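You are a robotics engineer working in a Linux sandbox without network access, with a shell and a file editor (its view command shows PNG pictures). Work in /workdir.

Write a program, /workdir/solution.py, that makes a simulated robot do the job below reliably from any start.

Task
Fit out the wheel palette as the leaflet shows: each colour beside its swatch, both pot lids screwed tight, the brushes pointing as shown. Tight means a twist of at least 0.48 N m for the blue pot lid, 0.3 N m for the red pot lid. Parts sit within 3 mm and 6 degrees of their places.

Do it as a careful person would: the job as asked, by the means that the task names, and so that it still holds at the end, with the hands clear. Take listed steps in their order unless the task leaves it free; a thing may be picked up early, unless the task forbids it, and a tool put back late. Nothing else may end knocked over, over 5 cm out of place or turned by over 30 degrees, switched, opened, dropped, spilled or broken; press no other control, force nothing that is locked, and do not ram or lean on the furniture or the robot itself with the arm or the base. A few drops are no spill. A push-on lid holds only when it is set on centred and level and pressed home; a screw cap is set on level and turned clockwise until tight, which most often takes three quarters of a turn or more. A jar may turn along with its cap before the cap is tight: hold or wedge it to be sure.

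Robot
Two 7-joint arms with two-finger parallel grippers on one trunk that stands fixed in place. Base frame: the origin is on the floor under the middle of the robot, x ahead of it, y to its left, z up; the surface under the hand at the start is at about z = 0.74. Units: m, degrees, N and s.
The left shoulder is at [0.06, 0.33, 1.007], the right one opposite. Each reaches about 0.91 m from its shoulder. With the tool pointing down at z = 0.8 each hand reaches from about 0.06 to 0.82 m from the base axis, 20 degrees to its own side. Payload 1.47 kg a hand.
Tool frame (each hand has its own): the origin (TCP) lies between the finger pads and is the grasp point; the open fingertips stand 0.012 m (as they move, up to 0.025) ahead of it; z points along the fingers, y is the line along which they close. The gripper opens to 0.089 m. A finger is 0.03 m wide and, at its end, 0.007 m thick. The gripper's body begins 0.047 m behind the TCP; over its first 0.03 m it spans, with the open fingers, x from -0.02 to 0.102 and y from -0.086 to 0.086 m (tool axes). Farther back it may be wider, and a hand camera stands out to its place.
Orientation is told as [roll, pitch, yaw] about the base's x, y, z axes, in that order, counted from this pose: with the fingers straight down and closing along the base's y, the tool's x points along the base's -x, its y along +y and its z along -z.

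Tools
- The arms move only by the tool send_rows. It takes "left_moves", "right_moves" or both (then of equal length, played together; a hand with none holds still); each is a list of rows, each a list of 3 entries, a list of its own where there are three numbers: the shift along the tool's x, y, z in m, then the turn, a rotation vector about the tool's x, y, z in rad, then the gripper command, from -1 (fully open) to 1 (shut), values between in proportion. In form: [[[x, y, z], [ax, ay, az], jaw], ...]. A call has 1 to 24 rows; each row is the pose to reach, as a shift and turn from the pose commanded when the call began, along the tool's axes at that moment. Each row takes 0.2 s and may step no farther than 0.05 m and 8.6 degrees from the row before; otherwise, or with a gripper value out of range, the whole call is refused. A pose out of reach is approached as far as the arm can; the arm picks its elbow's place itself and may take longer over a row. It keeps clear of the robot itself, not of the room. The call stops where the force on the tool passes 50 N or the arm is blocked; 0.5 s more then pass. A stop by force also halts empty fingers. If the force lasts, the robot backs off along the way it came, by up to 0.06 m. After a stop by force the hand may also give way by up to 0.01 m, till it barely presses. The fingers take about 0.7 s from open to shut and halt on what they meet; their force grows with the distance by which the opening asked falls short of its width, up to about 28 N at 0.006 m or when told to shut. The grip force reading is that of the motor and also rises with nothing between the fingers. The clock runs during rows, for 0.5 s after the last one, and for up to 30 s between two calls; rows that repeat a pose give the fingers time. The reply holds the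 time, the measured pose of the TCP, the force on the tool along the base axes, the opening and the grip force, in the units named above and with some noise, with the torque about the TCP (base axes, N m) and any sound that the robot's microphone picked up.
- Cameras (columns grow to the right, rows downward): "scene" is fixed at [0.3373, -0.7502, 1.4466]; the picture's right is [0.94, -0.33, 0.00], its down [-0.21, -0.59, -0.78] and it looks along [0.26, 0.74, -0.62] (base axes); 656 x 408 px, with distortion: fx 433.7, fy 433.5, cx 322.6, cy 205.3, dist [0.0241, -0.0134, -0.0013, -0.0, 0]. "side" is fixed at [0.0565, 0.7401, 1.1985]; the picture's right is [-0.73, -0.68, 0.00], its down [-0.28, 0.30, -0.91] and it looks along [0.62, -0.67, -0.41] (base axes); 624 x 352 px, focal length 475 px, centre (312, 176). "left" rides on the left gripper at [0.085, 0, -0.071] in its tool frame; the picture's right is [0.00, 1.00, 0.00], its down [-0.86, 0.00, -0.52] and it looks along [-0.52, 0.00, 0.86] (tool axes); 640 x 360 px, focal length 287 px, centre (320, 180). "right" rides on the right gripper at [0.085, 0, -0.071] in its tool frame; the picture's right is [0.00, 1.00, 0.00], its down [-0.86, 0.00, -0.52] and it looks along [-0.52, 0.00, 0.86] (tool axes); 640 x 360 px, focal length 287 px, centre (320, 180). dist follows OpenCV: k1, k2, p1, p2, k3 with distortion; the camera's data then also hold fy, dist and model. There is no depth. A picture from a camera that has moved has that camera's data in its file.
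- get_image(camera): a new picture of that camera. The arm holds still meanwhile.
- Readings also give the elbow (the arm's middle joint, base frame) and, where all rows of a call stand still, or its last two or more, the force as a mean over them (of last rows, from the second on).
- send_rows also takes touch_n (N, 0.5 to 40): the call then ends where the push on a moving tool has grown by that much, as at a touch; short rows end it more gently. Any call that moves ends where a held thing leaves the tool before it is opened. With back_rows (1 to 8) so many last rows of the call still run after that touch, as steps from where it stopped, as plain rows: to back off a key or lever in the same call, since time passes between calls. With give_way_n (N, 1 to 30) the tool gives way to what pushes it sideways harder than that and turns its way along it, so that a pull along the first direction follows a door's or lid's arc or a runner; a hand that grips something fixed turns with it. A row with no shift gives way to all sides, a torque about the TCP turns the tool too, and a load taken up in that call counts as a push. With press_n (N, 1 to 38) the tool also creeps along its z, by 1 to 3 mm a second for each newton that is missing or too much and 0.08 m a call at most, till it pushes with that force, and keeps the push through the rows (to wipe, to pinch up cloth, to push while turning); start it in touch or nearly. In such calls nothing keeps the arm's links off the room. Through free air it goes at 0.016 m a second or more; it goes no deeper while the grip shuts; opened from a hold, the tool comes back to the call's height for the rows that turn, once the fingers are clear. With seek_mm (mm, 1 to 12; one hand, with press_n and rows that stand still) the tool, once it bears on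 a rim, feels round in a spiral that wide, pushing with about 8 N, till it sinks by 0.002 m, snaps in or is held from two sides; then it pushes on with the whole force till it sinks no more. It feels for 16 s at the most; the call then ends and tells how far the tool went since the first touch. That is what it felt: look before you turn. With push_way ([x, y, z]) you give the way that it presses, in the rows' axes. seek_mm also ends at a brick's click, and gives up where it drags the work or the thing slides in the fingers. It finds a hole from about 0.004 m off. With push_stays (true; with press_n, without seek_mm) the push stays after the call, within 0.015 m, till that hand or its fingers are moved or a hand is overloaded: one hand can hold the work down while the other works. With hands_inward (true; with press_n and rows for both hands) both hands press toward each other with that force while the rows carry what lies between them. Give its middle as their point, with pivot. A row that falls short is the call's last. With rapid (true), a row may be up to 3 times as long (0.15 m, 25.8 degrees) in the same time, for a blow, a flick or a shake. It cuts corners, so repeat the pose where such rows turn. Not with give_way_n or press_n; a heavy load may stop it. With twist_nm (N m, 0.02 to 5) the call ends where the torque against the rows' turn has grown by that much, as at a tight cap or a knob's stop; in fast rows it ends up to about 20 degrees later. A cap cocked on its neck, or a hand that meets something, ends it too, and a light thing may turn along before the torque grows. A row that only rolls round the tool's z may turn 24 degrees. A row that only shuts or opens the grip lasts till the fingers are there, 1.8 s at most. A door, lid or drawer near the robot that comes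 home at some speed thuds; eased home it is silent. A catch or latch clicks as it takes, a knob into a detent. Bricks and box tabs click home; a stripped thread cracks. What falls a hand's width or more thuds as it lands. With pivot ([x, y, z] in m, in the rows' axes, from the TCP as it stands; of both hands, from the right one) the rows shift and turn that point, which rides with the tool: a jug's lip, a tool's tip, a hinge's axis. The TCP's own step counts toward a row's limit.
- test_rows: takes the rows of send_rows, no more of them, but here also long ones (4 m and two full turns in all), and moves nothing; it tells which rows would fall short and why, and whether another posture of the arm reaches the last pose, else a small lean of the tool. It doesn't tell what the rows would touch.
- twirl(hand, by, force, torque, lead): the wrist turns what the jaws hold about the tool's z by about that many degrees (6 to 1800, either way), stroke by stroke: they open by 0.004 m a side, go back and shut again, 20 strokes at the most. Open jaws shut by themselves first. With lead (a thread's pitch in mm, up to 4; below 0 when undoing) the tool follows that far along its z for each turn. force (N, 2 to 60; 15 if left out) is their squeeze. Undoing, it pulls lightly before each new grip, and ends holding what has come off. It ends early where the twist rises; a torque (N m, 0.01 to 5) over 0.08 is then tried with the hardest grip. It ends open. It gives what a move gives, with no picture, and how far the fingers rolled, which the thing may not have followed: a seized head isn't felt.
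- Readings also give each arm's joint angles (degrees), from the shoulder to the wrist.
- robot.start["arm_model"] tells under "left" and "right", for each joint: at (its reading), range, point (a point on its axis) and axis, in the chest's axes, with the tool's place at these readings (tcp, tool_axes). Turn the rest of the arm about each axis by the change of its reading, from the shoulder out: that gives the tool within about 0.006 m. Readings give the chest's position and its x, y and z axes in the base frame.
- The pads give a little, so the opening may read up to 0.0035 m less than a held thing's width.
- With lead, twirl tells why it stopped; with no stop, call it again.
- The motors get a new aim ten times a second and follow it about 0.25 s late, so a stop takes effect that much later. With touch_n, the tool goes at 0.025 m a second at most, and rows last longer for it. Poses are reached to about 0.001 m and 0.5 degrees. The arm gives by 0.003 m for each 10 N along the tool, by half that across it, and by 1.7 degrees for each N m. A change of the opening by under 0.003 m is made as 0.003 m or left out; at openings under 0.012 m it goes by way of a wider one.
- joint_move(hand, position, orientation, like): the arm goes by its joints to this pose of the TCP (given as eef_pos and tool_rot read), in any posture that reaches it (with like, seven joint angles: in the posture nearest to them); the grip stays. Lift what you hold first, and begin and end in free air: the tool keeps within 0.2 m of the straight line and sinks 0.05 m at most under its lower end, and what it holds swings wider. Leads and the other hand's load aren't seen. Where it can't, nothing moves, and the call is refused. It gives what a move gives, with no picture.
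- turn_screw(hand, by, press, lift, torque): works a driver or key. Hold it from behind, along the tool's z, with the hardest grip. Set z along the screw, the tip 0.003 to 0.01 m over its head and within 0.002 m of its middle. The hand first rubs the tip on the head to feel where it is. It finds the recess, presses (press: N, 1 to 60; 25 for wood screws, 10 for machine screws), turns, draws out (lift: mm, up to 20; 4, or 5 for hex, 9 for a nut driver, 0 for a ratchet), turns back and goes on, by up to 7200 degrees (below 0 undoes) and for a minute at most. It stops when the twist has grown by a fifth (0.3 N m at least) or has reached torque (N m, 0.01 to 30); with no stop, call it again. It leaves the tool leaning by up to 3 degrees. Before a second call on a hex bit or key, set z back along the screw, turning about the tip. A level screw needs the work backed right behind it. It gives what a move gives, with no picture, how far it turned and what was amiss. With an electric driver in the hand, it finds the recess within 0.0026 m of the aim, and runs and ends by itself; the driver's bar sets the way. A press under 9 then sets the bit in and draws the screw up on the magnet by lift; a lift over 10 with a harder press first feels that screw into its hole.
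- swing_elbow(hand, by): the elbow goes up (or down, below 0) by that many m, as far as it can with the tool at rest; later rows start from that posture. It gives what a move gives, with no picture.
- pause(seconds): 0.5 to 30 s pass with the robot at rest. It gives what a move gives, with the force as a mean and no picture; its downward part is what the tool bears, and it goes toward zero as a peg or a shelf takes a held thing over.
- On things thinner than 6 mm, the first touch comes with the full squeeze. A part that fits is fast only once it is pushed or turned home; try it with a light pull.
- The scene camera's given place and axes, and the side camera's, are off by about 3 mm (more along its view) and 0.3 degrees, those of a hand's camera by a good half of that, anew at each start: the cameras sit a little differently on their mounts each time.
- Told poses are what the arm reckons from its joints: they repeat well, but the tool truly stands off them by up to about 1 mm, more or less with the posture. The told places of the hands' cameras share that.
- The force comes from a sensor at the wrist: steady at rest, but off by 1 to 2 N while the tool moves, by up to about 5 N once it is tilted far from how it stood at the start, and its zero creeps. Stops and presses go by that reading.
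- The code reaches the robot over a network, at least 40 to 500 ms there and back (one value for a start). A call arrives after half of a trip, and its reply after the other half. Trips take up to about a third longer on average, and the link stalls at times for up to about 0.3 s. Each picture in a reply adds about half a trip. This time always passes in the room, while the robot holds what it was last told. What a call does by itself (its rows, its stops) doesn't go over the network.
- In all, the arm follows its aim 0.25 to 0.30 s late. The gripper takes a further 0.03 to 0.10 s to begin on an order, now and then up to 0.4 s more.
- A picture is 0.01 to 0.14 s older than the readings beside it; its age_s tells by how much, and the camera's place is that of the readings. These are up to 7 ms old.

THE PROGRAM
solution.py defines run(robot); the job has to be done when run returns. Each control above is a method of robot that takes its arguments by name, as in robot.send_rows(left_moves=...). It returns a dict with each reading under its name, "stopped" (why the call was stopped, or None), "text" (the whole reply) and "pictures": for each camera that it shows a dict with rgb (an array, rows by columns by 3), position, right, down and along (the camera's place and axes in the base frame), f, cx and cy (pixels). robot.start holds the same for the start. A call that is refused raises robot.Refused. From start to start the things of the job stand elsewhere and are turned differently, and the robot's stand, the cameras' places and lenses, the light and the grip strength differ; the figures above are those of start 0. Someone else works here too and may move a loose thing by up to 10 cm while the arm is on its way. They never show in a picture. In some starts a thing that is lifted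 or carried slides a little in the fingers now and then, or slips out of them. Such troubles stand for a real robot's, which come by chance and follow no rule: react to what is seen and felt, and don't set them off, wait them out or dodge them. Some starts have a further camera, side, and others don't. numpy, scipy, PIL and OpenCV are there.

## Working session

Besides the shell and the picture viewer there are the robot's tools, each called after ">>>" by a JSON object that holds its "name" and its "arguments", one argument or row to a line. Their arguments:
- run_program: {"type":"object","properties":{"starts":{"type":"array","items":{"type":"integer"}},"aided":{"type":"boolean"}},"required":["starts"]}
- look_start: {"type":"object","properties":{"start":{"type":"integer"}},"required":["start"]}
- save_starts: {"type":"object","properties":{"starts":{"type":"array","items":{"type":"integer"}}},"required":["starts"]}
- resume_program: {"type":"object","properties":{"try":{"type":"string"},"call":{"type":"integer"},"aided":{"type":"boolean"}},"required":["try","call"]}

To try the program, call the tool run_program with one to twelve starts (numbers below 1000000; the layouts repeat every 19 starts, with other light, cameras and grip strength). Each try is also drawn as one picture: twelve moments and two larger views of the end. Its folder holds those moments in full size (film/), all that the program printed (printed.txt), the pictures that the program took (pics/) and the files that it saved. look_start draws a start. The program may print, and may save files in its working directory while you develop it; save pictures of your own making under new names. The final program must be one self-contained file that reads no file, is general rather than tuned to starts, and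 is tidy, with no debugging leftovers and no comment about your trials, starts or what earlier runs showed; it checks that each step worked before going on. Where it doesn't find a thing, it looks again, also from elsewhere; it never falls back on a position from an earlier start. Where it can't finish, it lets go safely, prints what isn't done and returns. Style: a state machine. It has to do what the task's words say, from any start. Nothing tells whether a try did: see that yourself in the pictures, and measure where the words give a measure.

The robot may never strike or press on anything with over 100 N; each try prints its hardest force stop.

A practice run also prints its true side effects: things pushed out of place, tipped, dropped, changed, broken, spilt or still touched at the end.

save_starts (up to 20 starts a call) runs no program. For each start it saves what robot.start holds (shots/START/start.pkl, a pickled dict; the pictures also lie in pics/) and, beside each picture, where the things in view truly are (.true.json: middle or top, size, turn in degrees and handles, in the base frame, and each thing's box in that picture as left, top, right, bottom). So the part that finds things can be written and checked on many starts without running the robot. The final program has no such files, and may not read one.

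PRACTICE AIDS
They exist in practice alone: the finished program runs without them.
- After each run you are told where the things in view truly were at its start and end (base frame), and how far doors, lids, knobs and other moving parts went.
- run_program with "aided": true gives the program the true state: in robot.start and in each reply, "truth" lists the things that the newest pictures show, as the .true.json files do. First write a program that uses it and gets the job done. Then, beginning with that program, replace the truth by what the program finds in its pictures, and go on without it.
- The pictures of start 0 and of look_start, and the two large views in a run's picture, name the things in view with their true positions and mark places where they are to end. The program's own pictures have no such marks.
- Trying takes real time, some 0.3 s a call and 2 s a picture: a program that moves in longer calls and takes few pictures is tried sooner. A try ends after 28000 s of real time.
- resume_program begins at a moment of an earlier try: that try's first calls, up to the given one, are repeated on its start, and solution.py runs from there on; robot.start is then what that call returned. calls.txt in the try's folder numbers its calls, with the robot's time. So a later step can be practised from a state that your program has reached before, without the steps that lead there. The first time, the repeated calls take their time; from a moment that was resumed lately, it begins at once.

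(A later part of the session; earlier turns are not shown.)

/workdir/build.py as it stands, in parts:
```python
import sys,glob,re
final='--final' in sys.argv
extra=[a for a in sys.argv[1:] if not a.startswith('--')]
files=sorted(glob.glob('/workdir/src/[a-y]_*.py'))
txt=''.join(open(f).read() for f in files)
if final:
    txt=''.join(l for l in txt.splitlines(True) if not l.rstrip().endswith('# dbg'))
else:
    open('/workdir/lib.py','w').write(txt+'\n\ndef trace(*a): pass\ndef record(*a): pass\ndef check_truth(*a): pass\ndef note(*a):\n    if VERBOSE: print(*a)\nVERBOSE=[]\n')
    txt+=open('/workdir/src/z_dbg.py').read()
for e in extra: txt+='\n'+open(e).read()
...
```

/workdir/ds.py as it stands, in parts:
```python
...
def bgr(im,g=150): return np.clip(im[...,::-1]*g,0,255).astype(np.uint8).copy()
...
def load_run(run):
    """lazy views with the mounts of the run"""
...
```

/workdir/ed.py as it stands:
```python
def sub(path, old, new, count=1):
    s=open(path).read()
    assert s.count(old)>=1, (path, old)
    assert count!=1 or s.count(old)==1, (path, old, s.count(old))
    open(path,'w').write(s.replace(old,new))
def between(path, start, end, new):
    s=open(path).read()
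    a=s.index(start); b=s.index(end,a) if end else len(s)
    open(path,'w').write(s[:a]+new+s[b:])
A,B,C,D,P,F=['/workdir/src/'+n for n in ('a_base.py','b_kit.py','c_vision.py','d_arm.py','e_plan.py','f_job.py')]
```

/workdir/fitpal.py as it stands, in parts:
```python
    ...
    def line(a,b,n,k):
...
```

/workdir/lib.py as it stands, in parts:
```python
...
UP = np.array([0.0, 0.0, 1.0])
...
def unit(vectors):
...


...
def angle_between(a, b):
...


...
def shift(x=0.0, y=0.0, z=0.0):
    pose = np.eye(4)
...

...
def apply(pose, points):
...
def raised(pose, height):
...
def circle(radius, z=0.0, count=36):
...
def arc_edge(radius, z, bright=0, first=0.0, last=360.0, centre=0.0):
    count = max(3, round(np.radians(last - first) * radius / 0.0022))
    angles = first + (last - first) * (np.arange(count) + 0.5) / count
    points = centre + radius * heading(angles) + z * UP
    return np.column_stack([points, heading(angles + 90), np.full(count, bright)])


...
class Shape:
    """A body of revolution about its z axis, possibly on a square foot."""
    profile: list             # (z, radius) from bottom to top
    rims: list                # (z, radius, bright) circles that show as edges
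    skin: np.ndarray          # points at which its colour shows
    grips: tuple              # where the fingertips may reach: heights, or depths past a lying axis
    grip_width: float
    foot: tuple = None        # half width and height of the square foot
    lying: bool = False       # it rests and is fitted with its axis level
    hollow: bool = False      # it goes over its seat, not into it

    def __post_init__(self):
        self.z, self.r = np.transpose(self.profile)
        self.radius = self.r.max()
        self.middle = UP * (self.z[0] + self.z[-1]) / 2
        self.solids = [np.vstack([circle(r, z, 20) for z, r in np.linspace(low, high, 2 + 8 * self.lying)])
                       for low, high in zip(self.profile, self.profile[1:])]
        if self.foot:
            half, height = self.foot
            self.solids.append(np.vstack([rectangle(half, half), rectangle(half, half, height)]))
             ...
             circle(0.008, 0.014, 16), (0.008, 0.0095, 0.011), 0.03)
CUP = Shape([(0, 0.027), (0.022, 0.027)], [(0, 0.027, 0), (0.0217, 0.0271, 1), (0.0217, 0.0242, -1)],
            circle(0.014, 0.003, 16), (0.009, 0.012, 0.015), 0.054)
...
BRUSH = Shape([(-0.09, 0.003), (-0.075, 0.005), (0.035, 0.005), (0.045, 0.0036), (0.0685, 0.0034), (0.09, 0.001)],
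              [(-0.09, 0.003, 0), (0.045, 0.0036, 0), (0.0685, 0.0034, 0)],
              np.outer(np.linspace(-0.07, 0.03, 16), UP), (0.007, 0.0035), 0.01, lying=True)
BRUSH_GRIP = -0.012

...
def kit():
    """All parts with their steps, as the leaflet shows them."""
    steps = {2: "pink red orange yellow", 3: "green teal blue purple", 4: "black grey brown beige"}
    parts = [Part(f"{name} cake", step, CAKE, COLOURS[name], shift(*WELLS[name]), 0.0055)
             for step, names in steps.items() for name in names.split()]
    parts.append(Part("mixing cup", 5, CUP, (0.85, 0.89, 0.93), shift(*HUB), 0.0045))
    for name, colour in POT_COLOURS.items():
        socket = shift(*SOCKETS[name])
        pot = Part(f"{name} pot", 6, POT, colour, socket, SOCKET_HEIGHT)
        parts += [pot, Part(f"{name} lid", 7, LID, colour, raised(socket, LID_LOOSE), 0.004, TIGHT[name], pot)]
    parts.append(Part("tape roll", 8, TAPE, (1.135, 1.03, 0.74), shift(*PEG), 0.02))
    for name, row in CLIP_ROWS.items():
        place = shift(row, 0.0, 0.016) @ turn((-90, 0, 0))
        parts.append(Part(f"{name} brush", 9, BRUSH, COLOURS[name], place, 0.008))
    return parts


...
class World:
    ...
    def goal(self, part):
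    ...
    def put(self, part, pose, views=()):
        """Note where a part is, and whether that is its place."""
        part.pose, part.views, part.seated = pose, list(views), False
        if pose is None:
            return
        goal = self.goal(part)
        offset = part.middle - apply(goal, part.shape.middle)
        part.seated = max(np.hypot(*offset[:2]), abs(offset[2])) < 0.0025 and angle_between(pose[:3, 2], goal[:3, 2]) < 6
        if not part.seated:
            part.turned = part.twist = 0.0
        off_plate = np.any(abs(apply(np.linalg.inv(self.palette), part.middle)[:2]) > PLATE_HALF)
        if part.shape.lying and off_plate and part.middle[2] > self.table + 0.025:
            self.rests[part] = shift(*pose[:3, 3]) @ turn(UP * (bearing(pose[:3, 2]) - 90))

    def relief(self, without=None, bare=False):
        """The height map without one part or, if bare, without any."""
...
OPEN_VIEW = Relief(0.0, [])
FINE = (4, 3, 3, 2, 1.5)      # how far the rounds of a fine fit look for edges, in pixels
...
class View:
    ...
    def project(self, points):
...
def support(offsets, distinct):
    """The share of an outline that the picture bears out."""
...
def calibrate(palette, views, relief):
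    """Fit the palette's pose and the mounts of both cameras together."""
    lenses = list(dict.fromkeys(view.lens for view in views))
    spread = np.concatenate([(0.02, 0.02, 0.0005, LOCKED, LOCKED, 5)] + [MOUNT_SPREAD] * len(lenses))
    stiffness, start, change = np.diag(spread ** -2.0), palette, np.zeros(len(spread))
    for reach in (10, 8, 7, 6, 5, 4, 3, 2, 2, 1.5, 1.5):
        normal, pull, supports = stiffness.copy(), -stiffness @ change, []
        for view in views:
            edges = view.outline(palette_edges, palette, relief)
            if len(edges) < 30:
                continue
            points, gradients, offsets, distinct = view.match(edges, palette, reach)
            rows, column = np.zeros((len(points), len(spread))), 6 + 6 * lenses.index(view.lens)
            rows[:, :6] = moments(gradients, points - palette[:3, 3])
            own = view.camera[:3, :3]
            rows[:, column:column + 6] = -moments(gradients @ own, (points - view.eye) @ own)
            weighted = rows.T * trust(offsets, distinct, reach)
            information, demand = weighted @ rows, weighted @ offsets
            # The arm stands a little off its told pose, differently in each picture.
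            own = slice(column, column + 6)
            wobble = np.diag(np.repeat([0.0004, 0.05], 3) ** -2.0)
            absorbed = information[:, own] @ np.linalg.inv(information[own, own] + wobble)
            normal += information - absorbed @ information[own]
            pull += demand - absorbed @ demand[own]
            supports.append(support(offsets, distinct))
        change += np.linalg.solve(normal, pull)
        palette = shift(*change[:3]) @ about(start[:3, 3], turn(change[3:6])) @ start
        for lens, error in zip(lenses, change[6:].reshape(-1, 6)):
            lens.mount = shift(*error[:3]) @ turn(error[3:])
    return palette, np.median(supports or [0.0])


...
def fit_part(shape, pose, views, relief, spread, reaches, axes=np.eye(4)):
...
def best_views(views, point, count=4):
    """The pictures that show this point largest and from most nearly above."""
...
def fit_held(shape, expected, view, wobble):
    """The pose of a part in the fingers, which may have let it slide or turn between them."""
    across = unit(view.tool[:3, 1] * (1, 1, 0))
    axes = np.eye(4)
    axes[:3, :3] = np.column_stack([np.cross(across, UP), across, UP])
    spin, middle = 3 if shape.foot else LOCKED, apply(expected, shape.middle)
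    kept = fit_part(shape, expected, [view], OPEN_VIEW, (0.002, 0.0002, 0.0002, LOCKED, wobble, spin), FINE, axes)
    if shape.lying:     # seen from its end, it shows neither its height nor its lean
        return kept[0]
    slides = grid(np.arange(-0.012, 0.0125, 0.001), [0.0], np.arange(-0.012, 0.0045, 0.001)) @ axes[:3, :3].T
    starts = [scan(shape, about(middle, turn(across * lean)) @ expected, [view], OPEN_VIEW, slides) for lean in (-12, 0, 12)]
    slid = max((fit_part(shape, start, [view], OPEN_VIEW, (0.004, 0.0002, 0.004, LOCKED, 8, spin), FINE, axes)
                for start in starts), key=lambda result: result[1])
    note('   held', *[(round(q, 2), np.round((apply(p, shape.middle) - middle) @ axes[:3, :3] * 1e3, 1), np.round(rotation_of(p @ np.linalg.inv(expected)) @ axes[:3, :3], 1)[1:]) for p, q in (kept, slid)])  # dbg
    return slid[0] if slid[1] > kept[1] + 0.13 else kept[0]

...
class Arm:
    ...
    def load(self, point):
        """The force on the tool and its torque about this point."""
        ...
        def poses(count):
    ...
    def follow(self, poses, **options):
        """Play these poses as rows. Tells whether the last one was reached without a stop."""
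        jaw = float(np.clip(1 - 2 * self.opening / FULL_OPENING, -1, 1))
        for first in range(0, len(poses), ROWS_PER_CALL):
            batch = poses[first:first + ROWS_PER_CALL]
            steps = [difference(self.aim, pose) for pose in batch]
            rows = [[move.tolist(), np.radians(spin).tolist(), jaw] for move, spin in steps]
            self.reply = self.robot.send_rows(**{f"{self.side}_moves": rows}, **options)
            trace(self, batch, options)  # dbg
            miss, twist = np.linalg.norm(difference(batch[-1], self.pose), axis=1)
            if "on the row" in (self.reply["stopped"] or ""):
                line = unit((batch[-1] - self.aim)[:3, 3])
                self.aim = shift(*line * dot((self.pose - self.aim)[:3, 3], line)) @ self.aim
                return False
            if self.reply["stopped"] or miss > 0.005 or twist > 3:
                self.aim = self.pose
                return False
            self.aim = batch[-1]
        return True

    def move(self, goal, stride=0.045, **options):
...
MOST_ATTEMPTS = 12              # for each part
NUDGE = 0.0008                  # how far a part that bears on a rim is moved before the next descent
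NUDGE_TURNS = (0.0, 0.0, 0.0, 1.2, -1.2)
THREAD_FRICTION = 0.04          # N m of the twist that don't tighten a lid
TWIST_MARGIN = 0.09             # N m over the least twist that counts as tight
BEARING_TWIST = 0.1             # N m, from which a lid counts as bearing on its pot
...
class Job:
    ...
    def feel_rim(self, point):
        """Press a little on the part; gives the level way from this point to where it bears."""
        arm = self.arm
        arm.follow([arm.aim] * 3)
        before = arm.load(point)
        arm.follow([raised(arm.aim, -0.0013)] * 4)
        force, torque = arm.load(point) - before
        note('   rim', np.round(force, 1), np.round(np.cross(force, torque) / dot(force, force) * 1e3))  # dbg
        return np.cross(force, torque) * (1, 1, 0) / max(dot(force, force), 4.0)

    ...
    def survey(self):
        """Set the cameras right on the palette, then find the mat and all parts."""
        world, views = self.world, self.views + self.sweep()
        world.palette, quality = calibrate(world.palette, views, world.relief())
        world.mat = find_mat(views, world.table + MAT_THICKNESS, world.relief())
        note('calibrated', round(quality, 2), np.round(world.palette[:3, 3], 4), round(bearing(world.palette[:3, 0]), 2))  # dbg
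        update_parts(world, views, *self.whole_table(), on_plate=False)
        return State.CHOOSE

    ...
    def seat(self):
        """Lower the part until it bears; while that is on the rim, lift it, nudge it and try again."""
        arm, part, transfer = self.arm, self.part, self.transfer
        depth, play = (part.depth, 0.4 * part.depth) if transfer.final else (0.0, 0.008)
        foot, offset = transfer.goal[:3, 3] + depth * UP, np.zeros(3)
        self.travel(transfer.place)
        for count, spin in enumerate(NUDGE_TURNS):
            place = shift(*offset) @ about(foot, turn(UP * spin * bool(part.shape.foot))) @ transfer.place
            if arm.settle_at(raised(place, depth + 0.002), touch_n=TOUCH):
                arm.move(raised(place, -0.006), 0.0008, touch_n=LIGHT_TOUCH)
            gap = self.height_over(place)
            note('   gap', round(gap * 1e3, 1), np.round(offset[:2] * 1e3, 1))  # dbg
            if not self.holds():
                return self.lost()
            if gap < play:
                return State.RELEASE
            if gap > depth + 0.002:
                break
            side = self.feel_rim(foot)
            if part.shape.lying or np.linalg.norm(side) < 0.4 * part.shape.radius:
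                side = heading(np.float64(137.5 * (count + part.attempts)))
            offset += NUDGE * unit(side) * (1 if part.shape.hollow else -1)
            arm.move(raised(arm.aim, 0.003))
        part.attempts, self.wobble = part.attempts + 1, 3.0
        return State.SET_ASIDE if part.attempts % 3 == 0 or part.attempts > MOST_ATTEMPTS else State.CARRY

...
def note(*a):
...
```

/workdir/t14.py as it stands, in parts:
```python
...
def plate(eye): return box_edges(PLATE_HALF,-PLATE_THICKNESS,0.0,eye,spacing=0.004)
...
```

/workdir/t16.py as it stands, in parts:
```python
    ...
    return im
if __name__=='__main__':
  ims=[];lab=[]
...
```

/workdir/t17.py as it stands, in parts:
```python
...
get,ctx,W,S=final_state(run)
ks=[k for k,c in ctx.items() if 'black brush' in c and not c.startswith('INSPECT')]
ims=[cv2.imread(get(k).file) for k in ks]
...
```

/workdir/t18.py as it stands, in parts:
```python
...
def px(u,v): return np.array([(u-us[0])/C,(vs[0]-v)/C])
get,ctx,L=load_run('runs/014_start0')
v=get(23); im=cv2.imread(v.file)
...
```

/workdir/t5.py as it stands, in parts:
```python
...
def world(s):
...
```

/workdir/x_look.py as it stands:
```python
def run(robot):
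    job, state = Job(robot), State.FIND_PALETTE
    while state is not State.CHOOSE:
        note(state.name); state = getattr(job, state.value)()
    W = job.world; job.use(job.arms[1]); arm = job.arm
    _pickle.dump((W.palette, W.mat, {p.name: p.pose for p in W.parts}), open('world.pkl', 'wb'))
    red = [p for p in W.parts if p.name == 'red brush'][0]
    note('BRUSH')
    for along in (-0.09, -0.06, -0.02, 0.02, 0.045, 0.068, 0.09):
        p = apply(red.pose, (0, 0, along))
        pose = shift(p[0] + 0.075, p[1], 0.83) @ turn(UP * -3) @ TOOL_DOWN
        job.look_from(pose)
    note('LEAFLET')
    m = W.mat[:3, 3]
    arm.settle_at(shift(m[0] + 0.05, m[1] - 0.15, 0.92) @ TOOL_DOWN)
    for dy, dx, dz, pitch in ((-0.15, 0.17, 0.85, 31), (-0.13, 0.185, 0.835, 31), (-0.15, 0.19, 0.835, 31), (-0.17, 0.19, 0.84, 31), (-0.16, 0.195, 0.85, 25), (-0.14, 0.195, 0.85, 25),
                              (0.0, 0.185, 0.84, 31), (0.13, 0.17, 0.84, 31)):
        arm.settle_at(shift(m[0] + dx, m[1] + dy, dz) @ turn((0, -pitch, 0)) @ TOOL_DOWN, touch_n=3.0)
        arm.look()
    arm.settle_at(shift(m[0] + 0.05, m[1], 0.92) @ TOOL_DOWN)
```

View /workdir/v/m.png

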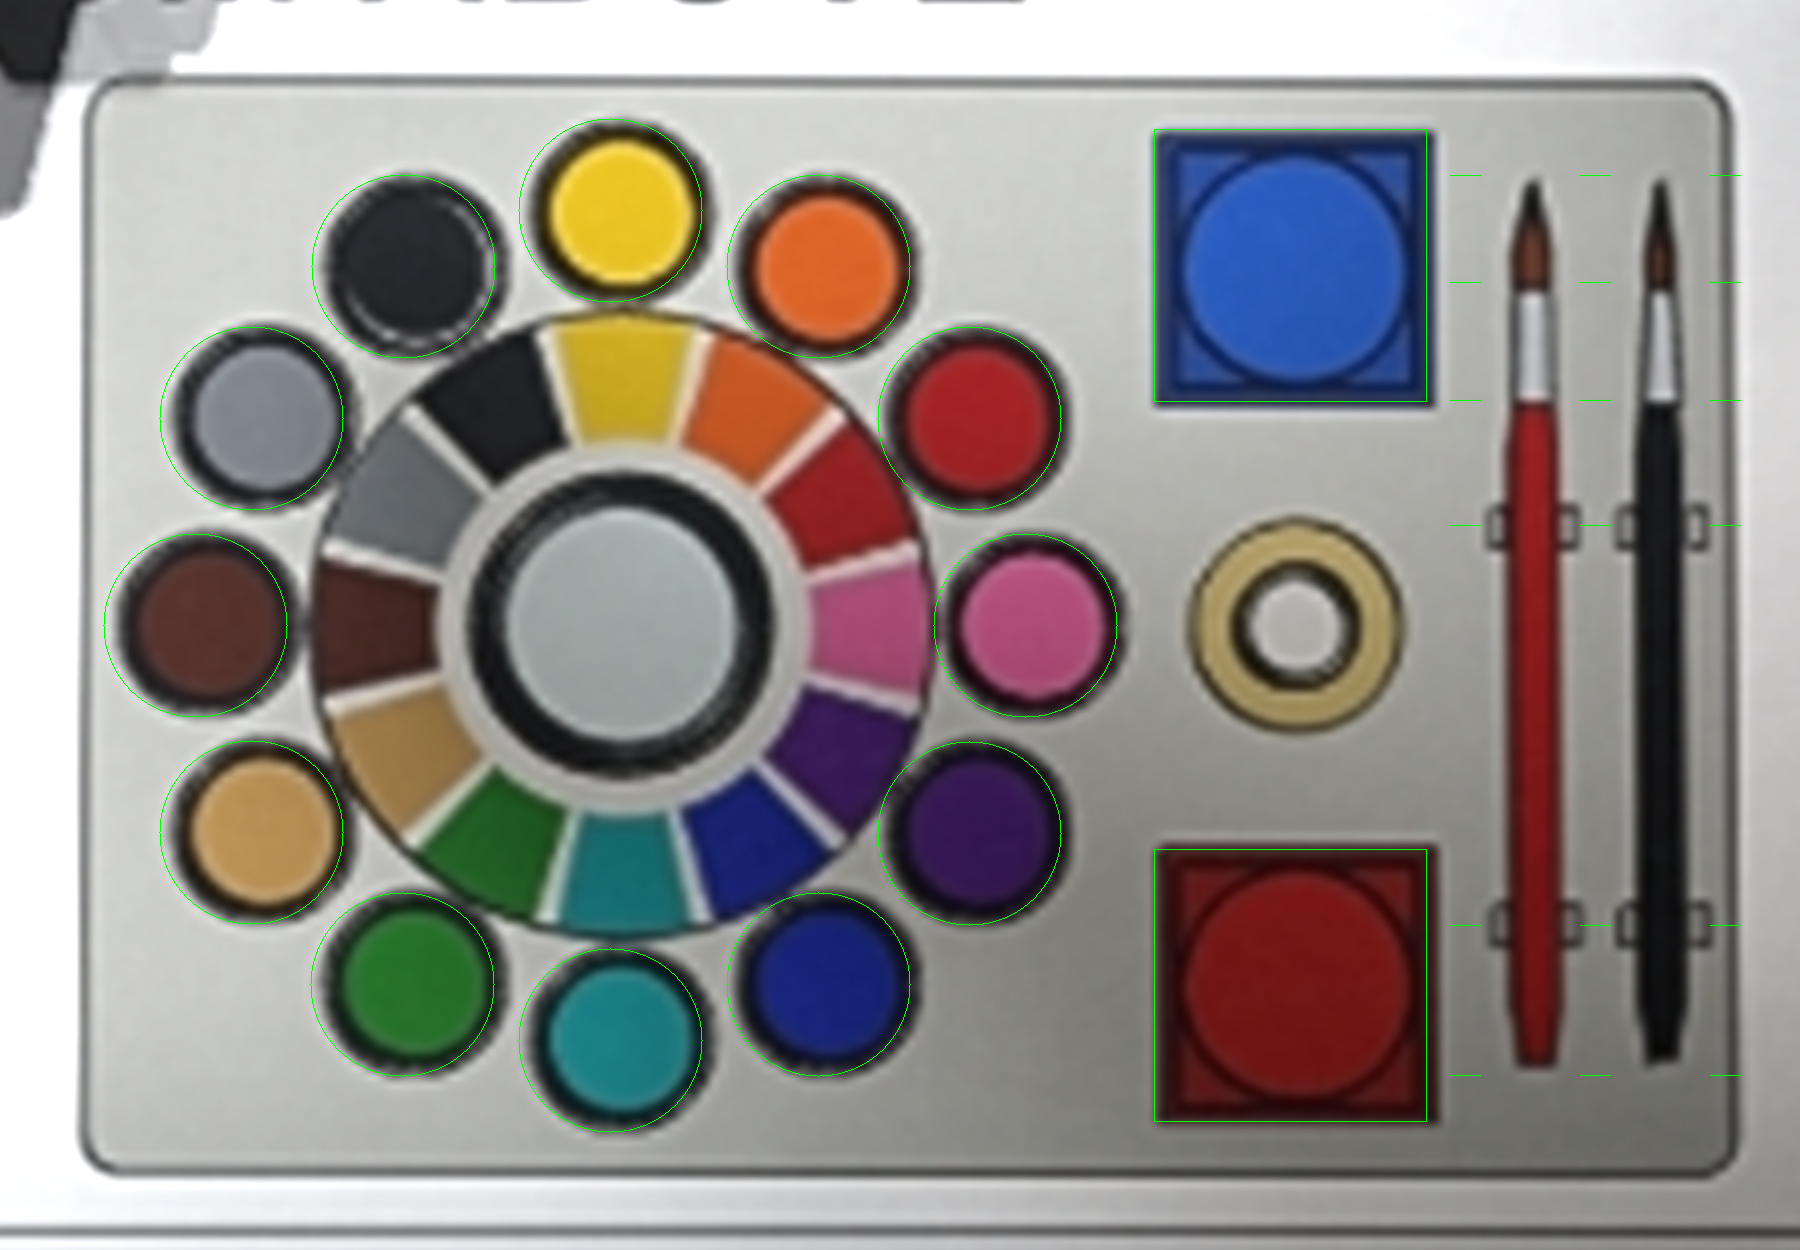

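```bash
cd /workdir && export OMP_NUM_THREADS=1 OPENBLAS_NUM_THREADS=1 && cat > t19.py <<'E'
from ds import *
from mont import montage
def strip(v,pose,half=0.012,cell=0.000125):
    zs=np.arange(-0.1,0.1,cell); xs=np.arange(-half,half,cell)
    ax=pose[:3,2]; side=unit(np.cross(ax,v.eye-pose[:3,3]))
    P=pose[:3,3]+zs[None,:,None]*ax+xs[:,None,None]*side
    im=bgr(cv2.remap(v.image,v.project(P).astype(np.float32),None,cv2.INTER_CUBIC),170)
    for z in range(-100,100,2):
        x=int((z/1e3+0.1)/cell); cv2.line(im,(x,im.shape[0]-(24 if z%10==0 else 10)),(x,im.shape[0]),(0,255,0),1)
        if z%10==0: cv2.putText(im,str(z),(x-10,14),0,0.4,(0,255,255),1)
    return im
if __name__=='__main__':
  run='runs/014_start0'
  get,ctx,L=load_run(run); pal,mat,poses=pickle.load(open(run+'/world.pkl','rb'))
  V=[get(k) for k,c in ctx.items() if c=='BRUSH']
  ims=[]
  for n in ('red brush','black brush'):
    pose,q=fit_part(BRUSH,poses[n],V,OPEN_VIEW,(0.01,0.01,0.005,3,3,3),(6,5)+FINE); print(n,pose[:3,3],pose[:3,2],q,poses[n][:3,3])
    for k in (0,3,4,5) :
        ims.append(strip(V[k],pose)); print(apply(np.linalg.inv(pose),V[k].eye))
  cv2.imwrite('v/m.png',np.vstack(ims))
E
python t19.py
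```

```text
red brush [ 0.5055 -0.2935  0.7648] [ 0.0011  0.9997 -0.0235] 0.5914463471907607 [ 0.5055 -0.2927  0.7712]
[-0.0078 -0.1338 -0.0876]
[-0.0089 -0.1367  0.0225]
[-0.0086 -0.1373  0.0486]
[-0.0091 -0.1373  0.0712]
black brush [ 0.5521 -0.2957  0.7641] [-0.0186  0.9992  0.034 ] 0.589709508521609 [ 0.5495 -0.294   0.7712]
[-0.057  -0.139  -0.0764]
[-0.0559 -0.1356  0.0336]
[-0.0551 -0.1347  0.0597]
[-0.0551 -0.1334  0.0823]
```

View /workdir/v/m.png

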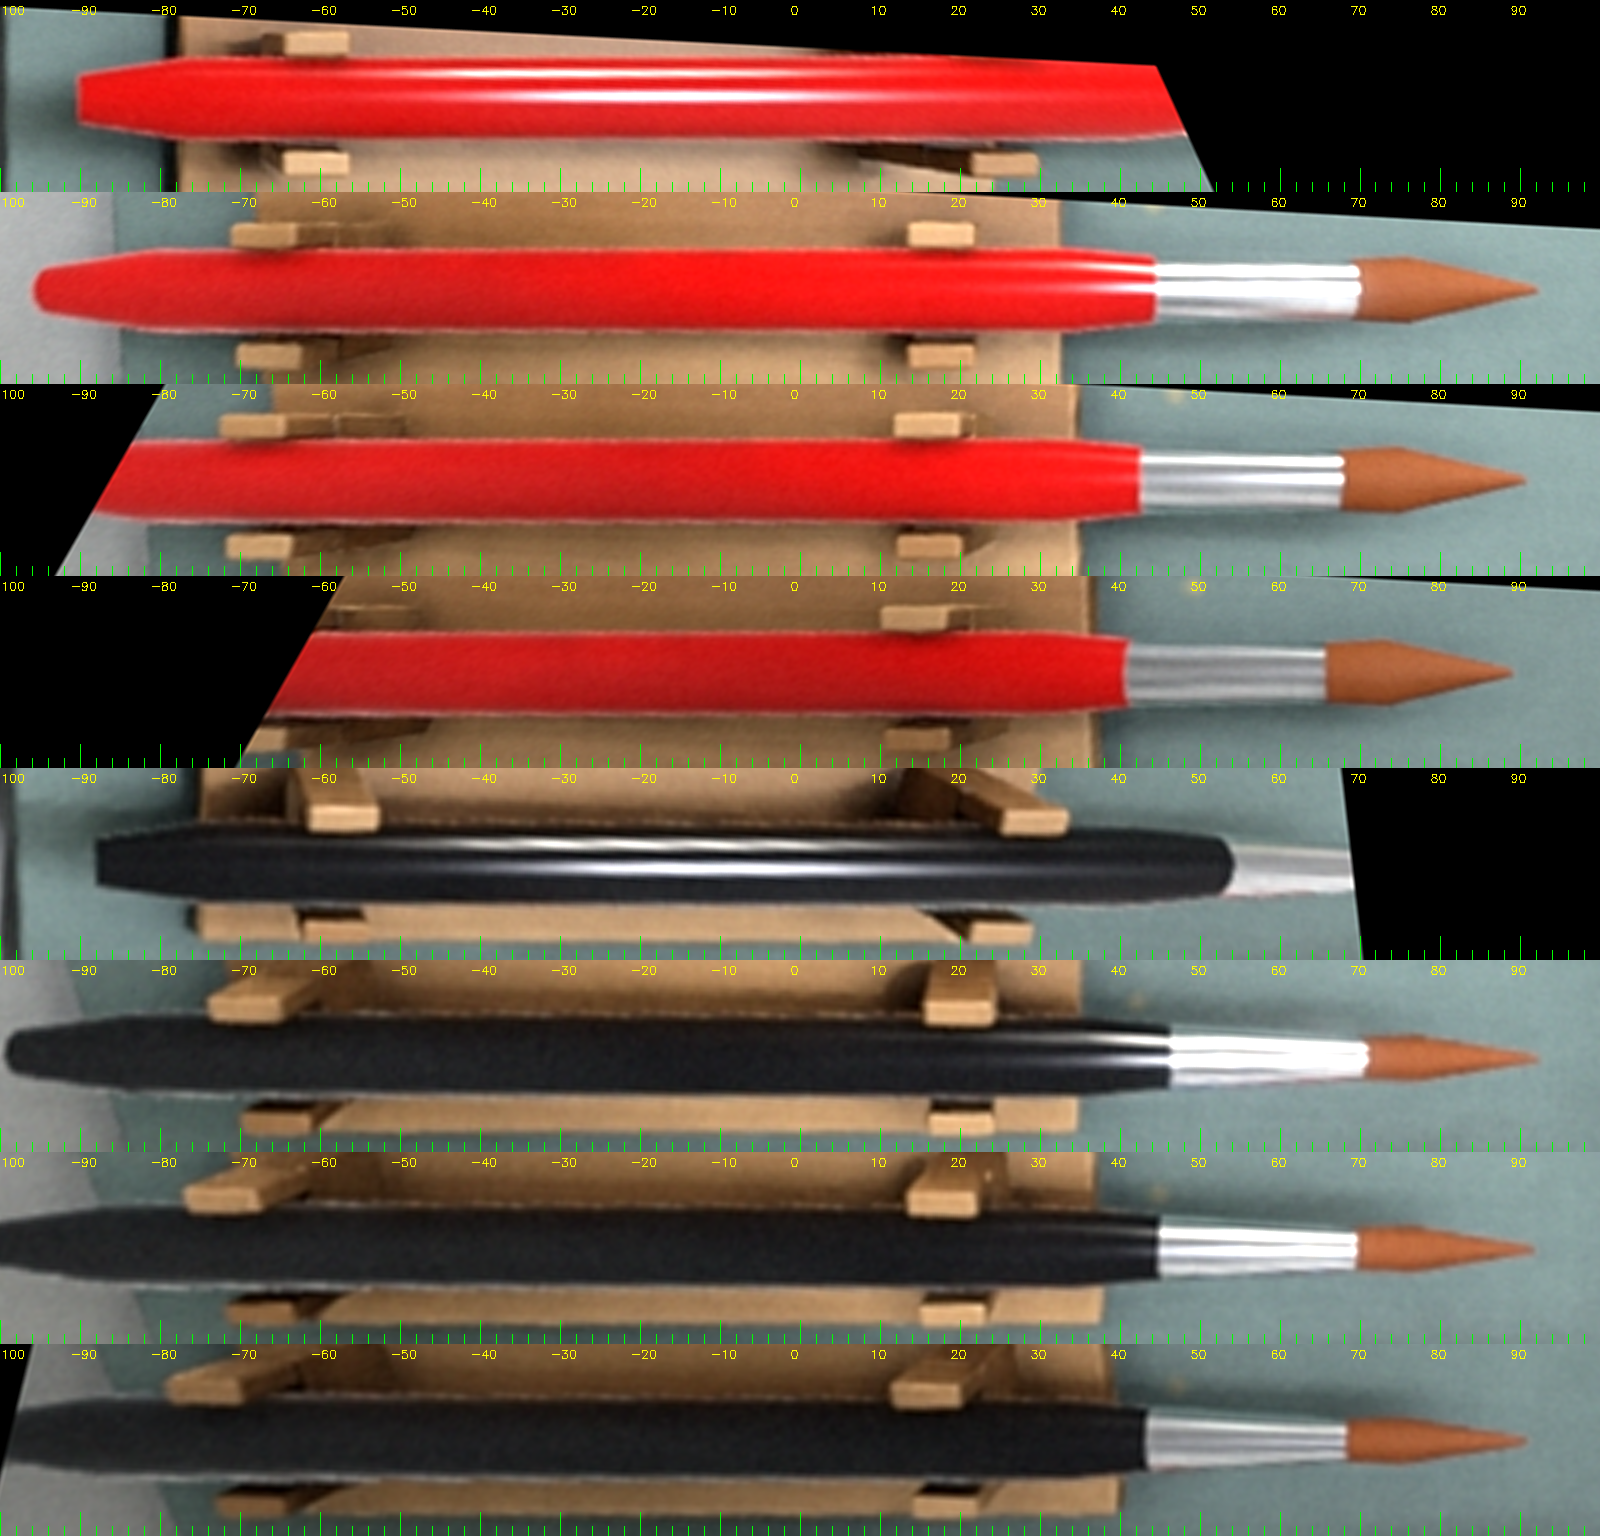

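```bash
cd /workdir && export OMP_NUM_THREADS=1 OPENBLAS_NUM_THREADS=1 && cp -r src old/src_v2 && python - <<'E'
from ed import *
sub(B,"""    count = max(3, round(np.radians(last - first) * radius / 0.0022))
""","""    count = max(3, round(np.radians(last - first) * max(radius / 0.0022, 5)))
""")
between(B,"CUP = Shape(","BRUSH_GRIP =",'''CUP = Shape([(0, 0.027), (0.022, 0.027)], [(0, 0.0268, 0), (0.0217, 0.0271, 1), (0.0217, 0.0242, -1)],
            circle(0.014, 0.003, 16), (0.009, 0.012, 0.015), 0.054)
TAPE = Shape([(0, 0.0208), (0.018, 0.0208)], [(0, 0.0208, 0), (0.018, 0.021, 0), (0.018, 0.0124, 0)],
             circle(0.0162, 0.018, 16), (0.007, 0.0095, 0.012), 0.041, hollow=True)
POT = Shape([(0, 0.021), (0.034, 0.021), (0.0341, 0.0195), (0.045, 0.0195)],
            [(0.045, 0.0195, 0), (0.045, 0.0165, 0)],
            circle(0.014, 0.02, 16), (0.018, 0.023), 0.042, foot=(0.0238, 0.004))
LID = Shape([(0, 0.023), (0.0115, 0.023), (0.0125, 0.0215)], [(0, 0.023, 0), (0.0116, 0.023, 0)],
            circle(0.012, 0.012, 16), (0.0028, 0.0045, 0.0065), 0.047, hollow=True)
BRUSH = Shape([(-0.088, 0.0027), (-0.076, 0.0048), (0.036, 0.0048), (0.045, 0.004), (0.0451, 0.0034),
               (0.068, 0.0027), (0.076, 0.0032), (0.09, 0.0005)],
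              [(-0.088, 0.0027, 0), (0.045, 0.0039, 0), (0.068, 0.0028, 0)],
              np.outer(np.linspace(-0.07, 0.03, 16), UP), (0.007, 0.0035), 0.01, lying=True)
''')
E
python build.py --lib && python t14.py 013 | grep -v '{' && python - <<'E'
from ds import *
for run in ('runs/014_start0','runs/014_start7'):
  get,ctx,L=load_run(run); pal,mat,poses=pickle.load(open(run+'/world.pkl','rb'))
  V=[get(k) for k,c in ctx.items() if c=='BRUSH']; S=[get(k) for k,c in ctx.items() if c=='SURVEY']
  for n in ('red brush','black brush'):
    for VV in (V,best_views(S,poses[n][:3,3])):
      pose,q=fit_part(BRUSH,poses[n],VV,OPEN_VIEW,(0.01,0.01,0.005,3,3,3),(6,5)+FINE); print(n,pose[:3,3],pose[:3,2],round(q,2),poses[n][:3,3])
E
```

```text
1657 lines
runs/013_start11
   red brush q0.76 uvz [0.2 0.8 1.4] ang 0.1
   black brush q0.77 uvz [0.8 1.1 1.1] ang 0.7
runs/013_start16
   red brush q0.76 uvz [-0.9 -1.7  2.1] ang 0.3
   black brush q0.81 uvz [ 0.3 -0.1  1. ] ang 1.0
runs/013_start3
   red brush q0.67 uvz [-0.6 -1.6  1.6] ang 0.1
   black brush q0.70 uvz [-0.2  0.1  1.2] ang 0.1
runs/013_start8
   red brush q0.79 uvz [ 0.2 -0.1  0.6] ang 0.0
   black brush q0.81 uvz [0.3 0.6 0.2] ang 0.1
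red brush [ 0.5051 -0.2953  0.7711] [-0.0008  1.      0.0023] 0.67 [ 0.5055 -0.2927  0.7712]
red brush [ 0.5054 -0.295   0.7714] [-0.0022  1.      0.0047] 0.76 [ 0.5055 -0.2927  0.7712]
black brush [ 0.5494 -0.2953  0.7708] [-0.0017  1.     -0.0032] 0.65 [ 0.5495 -0.294   0.7712]
black brush [ 0.5495 -0.2947  0.7715] [-0.0012  1.      0.0018] 0.73 [ 0.5495 -0.294   0.7712]
red brush [ 0.5051 -0.3941  0.7709] [-0.0034  1.      0.0037] 0.69 [ 0.506  -0.3943  0.7717]
red brush [ 0.5061 -0.3943  0.7719] [-0.0005  1.      0.0038] 0.75 [ 0.506  -0.3943  0.7717]
black brush [ 0.5492 -0.394   0.7705] [-0.0019  1.     -0.0038] 0.68 [ 0.55   -0.392   0.7716]
black brush [ 0.55   -0.3941  0.7717] [-0.0007  1.     -0.0002] 0.75 [ 0.55   -0.392   0.7716]
```

```bash
cd /workdir && export OMP_NUM_THREADS=1 OPENBLAS_NUM_THREADS=1 && python - <<'E'
from ed import *
sub(B,"shift(row, 0.0, 0.016)","shift(row, 0.0, 0.017)")
sub(B,"""    hollow: bool = False      # it goes over its seat, not into it
""","""    hollow: bool = False      # it goes over its seat, not into it
    slack: float = 0.0025     # how far aside from its place it may be seen to sit
""")
sub(B,"(0.007, 0.0035), 0.01, lying=True)","(0.007, 0.0035), 0.01, lying=True, slack=0.0016)")
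sub(B,"""        part.seated = max(np.hypot(*offset[:2]), abs(offset[2])) < 0.0025 and angle_between(pose[:3, 2], goal[:3, 2]) < 6
""","""        near = np.hypot(*offset[:2]) < part.shape.slack and abs(offset[2]) < 0.0025
        part.seated = bool(near and angle_between(pose[:3, 2], goal[:3, 2]) < 6)
""")
sub(C,"kept[1] + 0.13","kept[1] + 0.2")
sub(F,"raised(arm.aim, -0.0013)","raised(arm.aim, -0.0022)")
sub(F,"NUDGE = 0.0008 ","NUDGE = 0.0007 ")
sub(F,"TWIST_MARGIN = 0.09 ","TWIST_MARGIN = 0.11 ")
sub(F,"arm.move(raised(arm.aim, 0.003))","arm.move(raised(arm.aim, 0.004))")
sub(F,"""        world.palette, quality = calibrate(world.palette, views, world.relief())
""","""        world.palette = calibrate(world.palette, views, world.relief())
""")
sub(F,"note('calibrated', round(quality, 2), ","note('calibrated', ")
sub(C,"        normal, pull, supports = stiffness.copy(), -stiffness @ change, []\n","        normal, pull = stiffness.copy(), -stiffness @ change\n")
sub(C,"            supports.append(support(offsets, distinct))\n","")
sub(C,"    return palette, np.median(supports or [0.0])\n","    return palette\n")
sub(D,"""            self.reply = self.robot.send_rows(**{f"{self.side}_moves": rows}, **options)
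""","""            try:
                self.reply = self.robot.send_rows(**{f"{self.side}_moves": rows}, **options)
            except self.robot.Refused:
                note('REFUSED')  # dbg
                self.aim = self.pose
                return False
""")
sub(C,"""    if shape.lying:     # seen from its end, it shows neither its height nor its lean
""","""    if shape.lying:     # seen from its end, it shows neither its height nor its lean
        note('   held', round(kept[1], 2), np.round((apply(kept[0], shape.middle) - middle) @ axes[:3, :3] * 1e3, 1))  # dbg
""")
E
python build.py; nproc
```

```text
1664 lines
1
```

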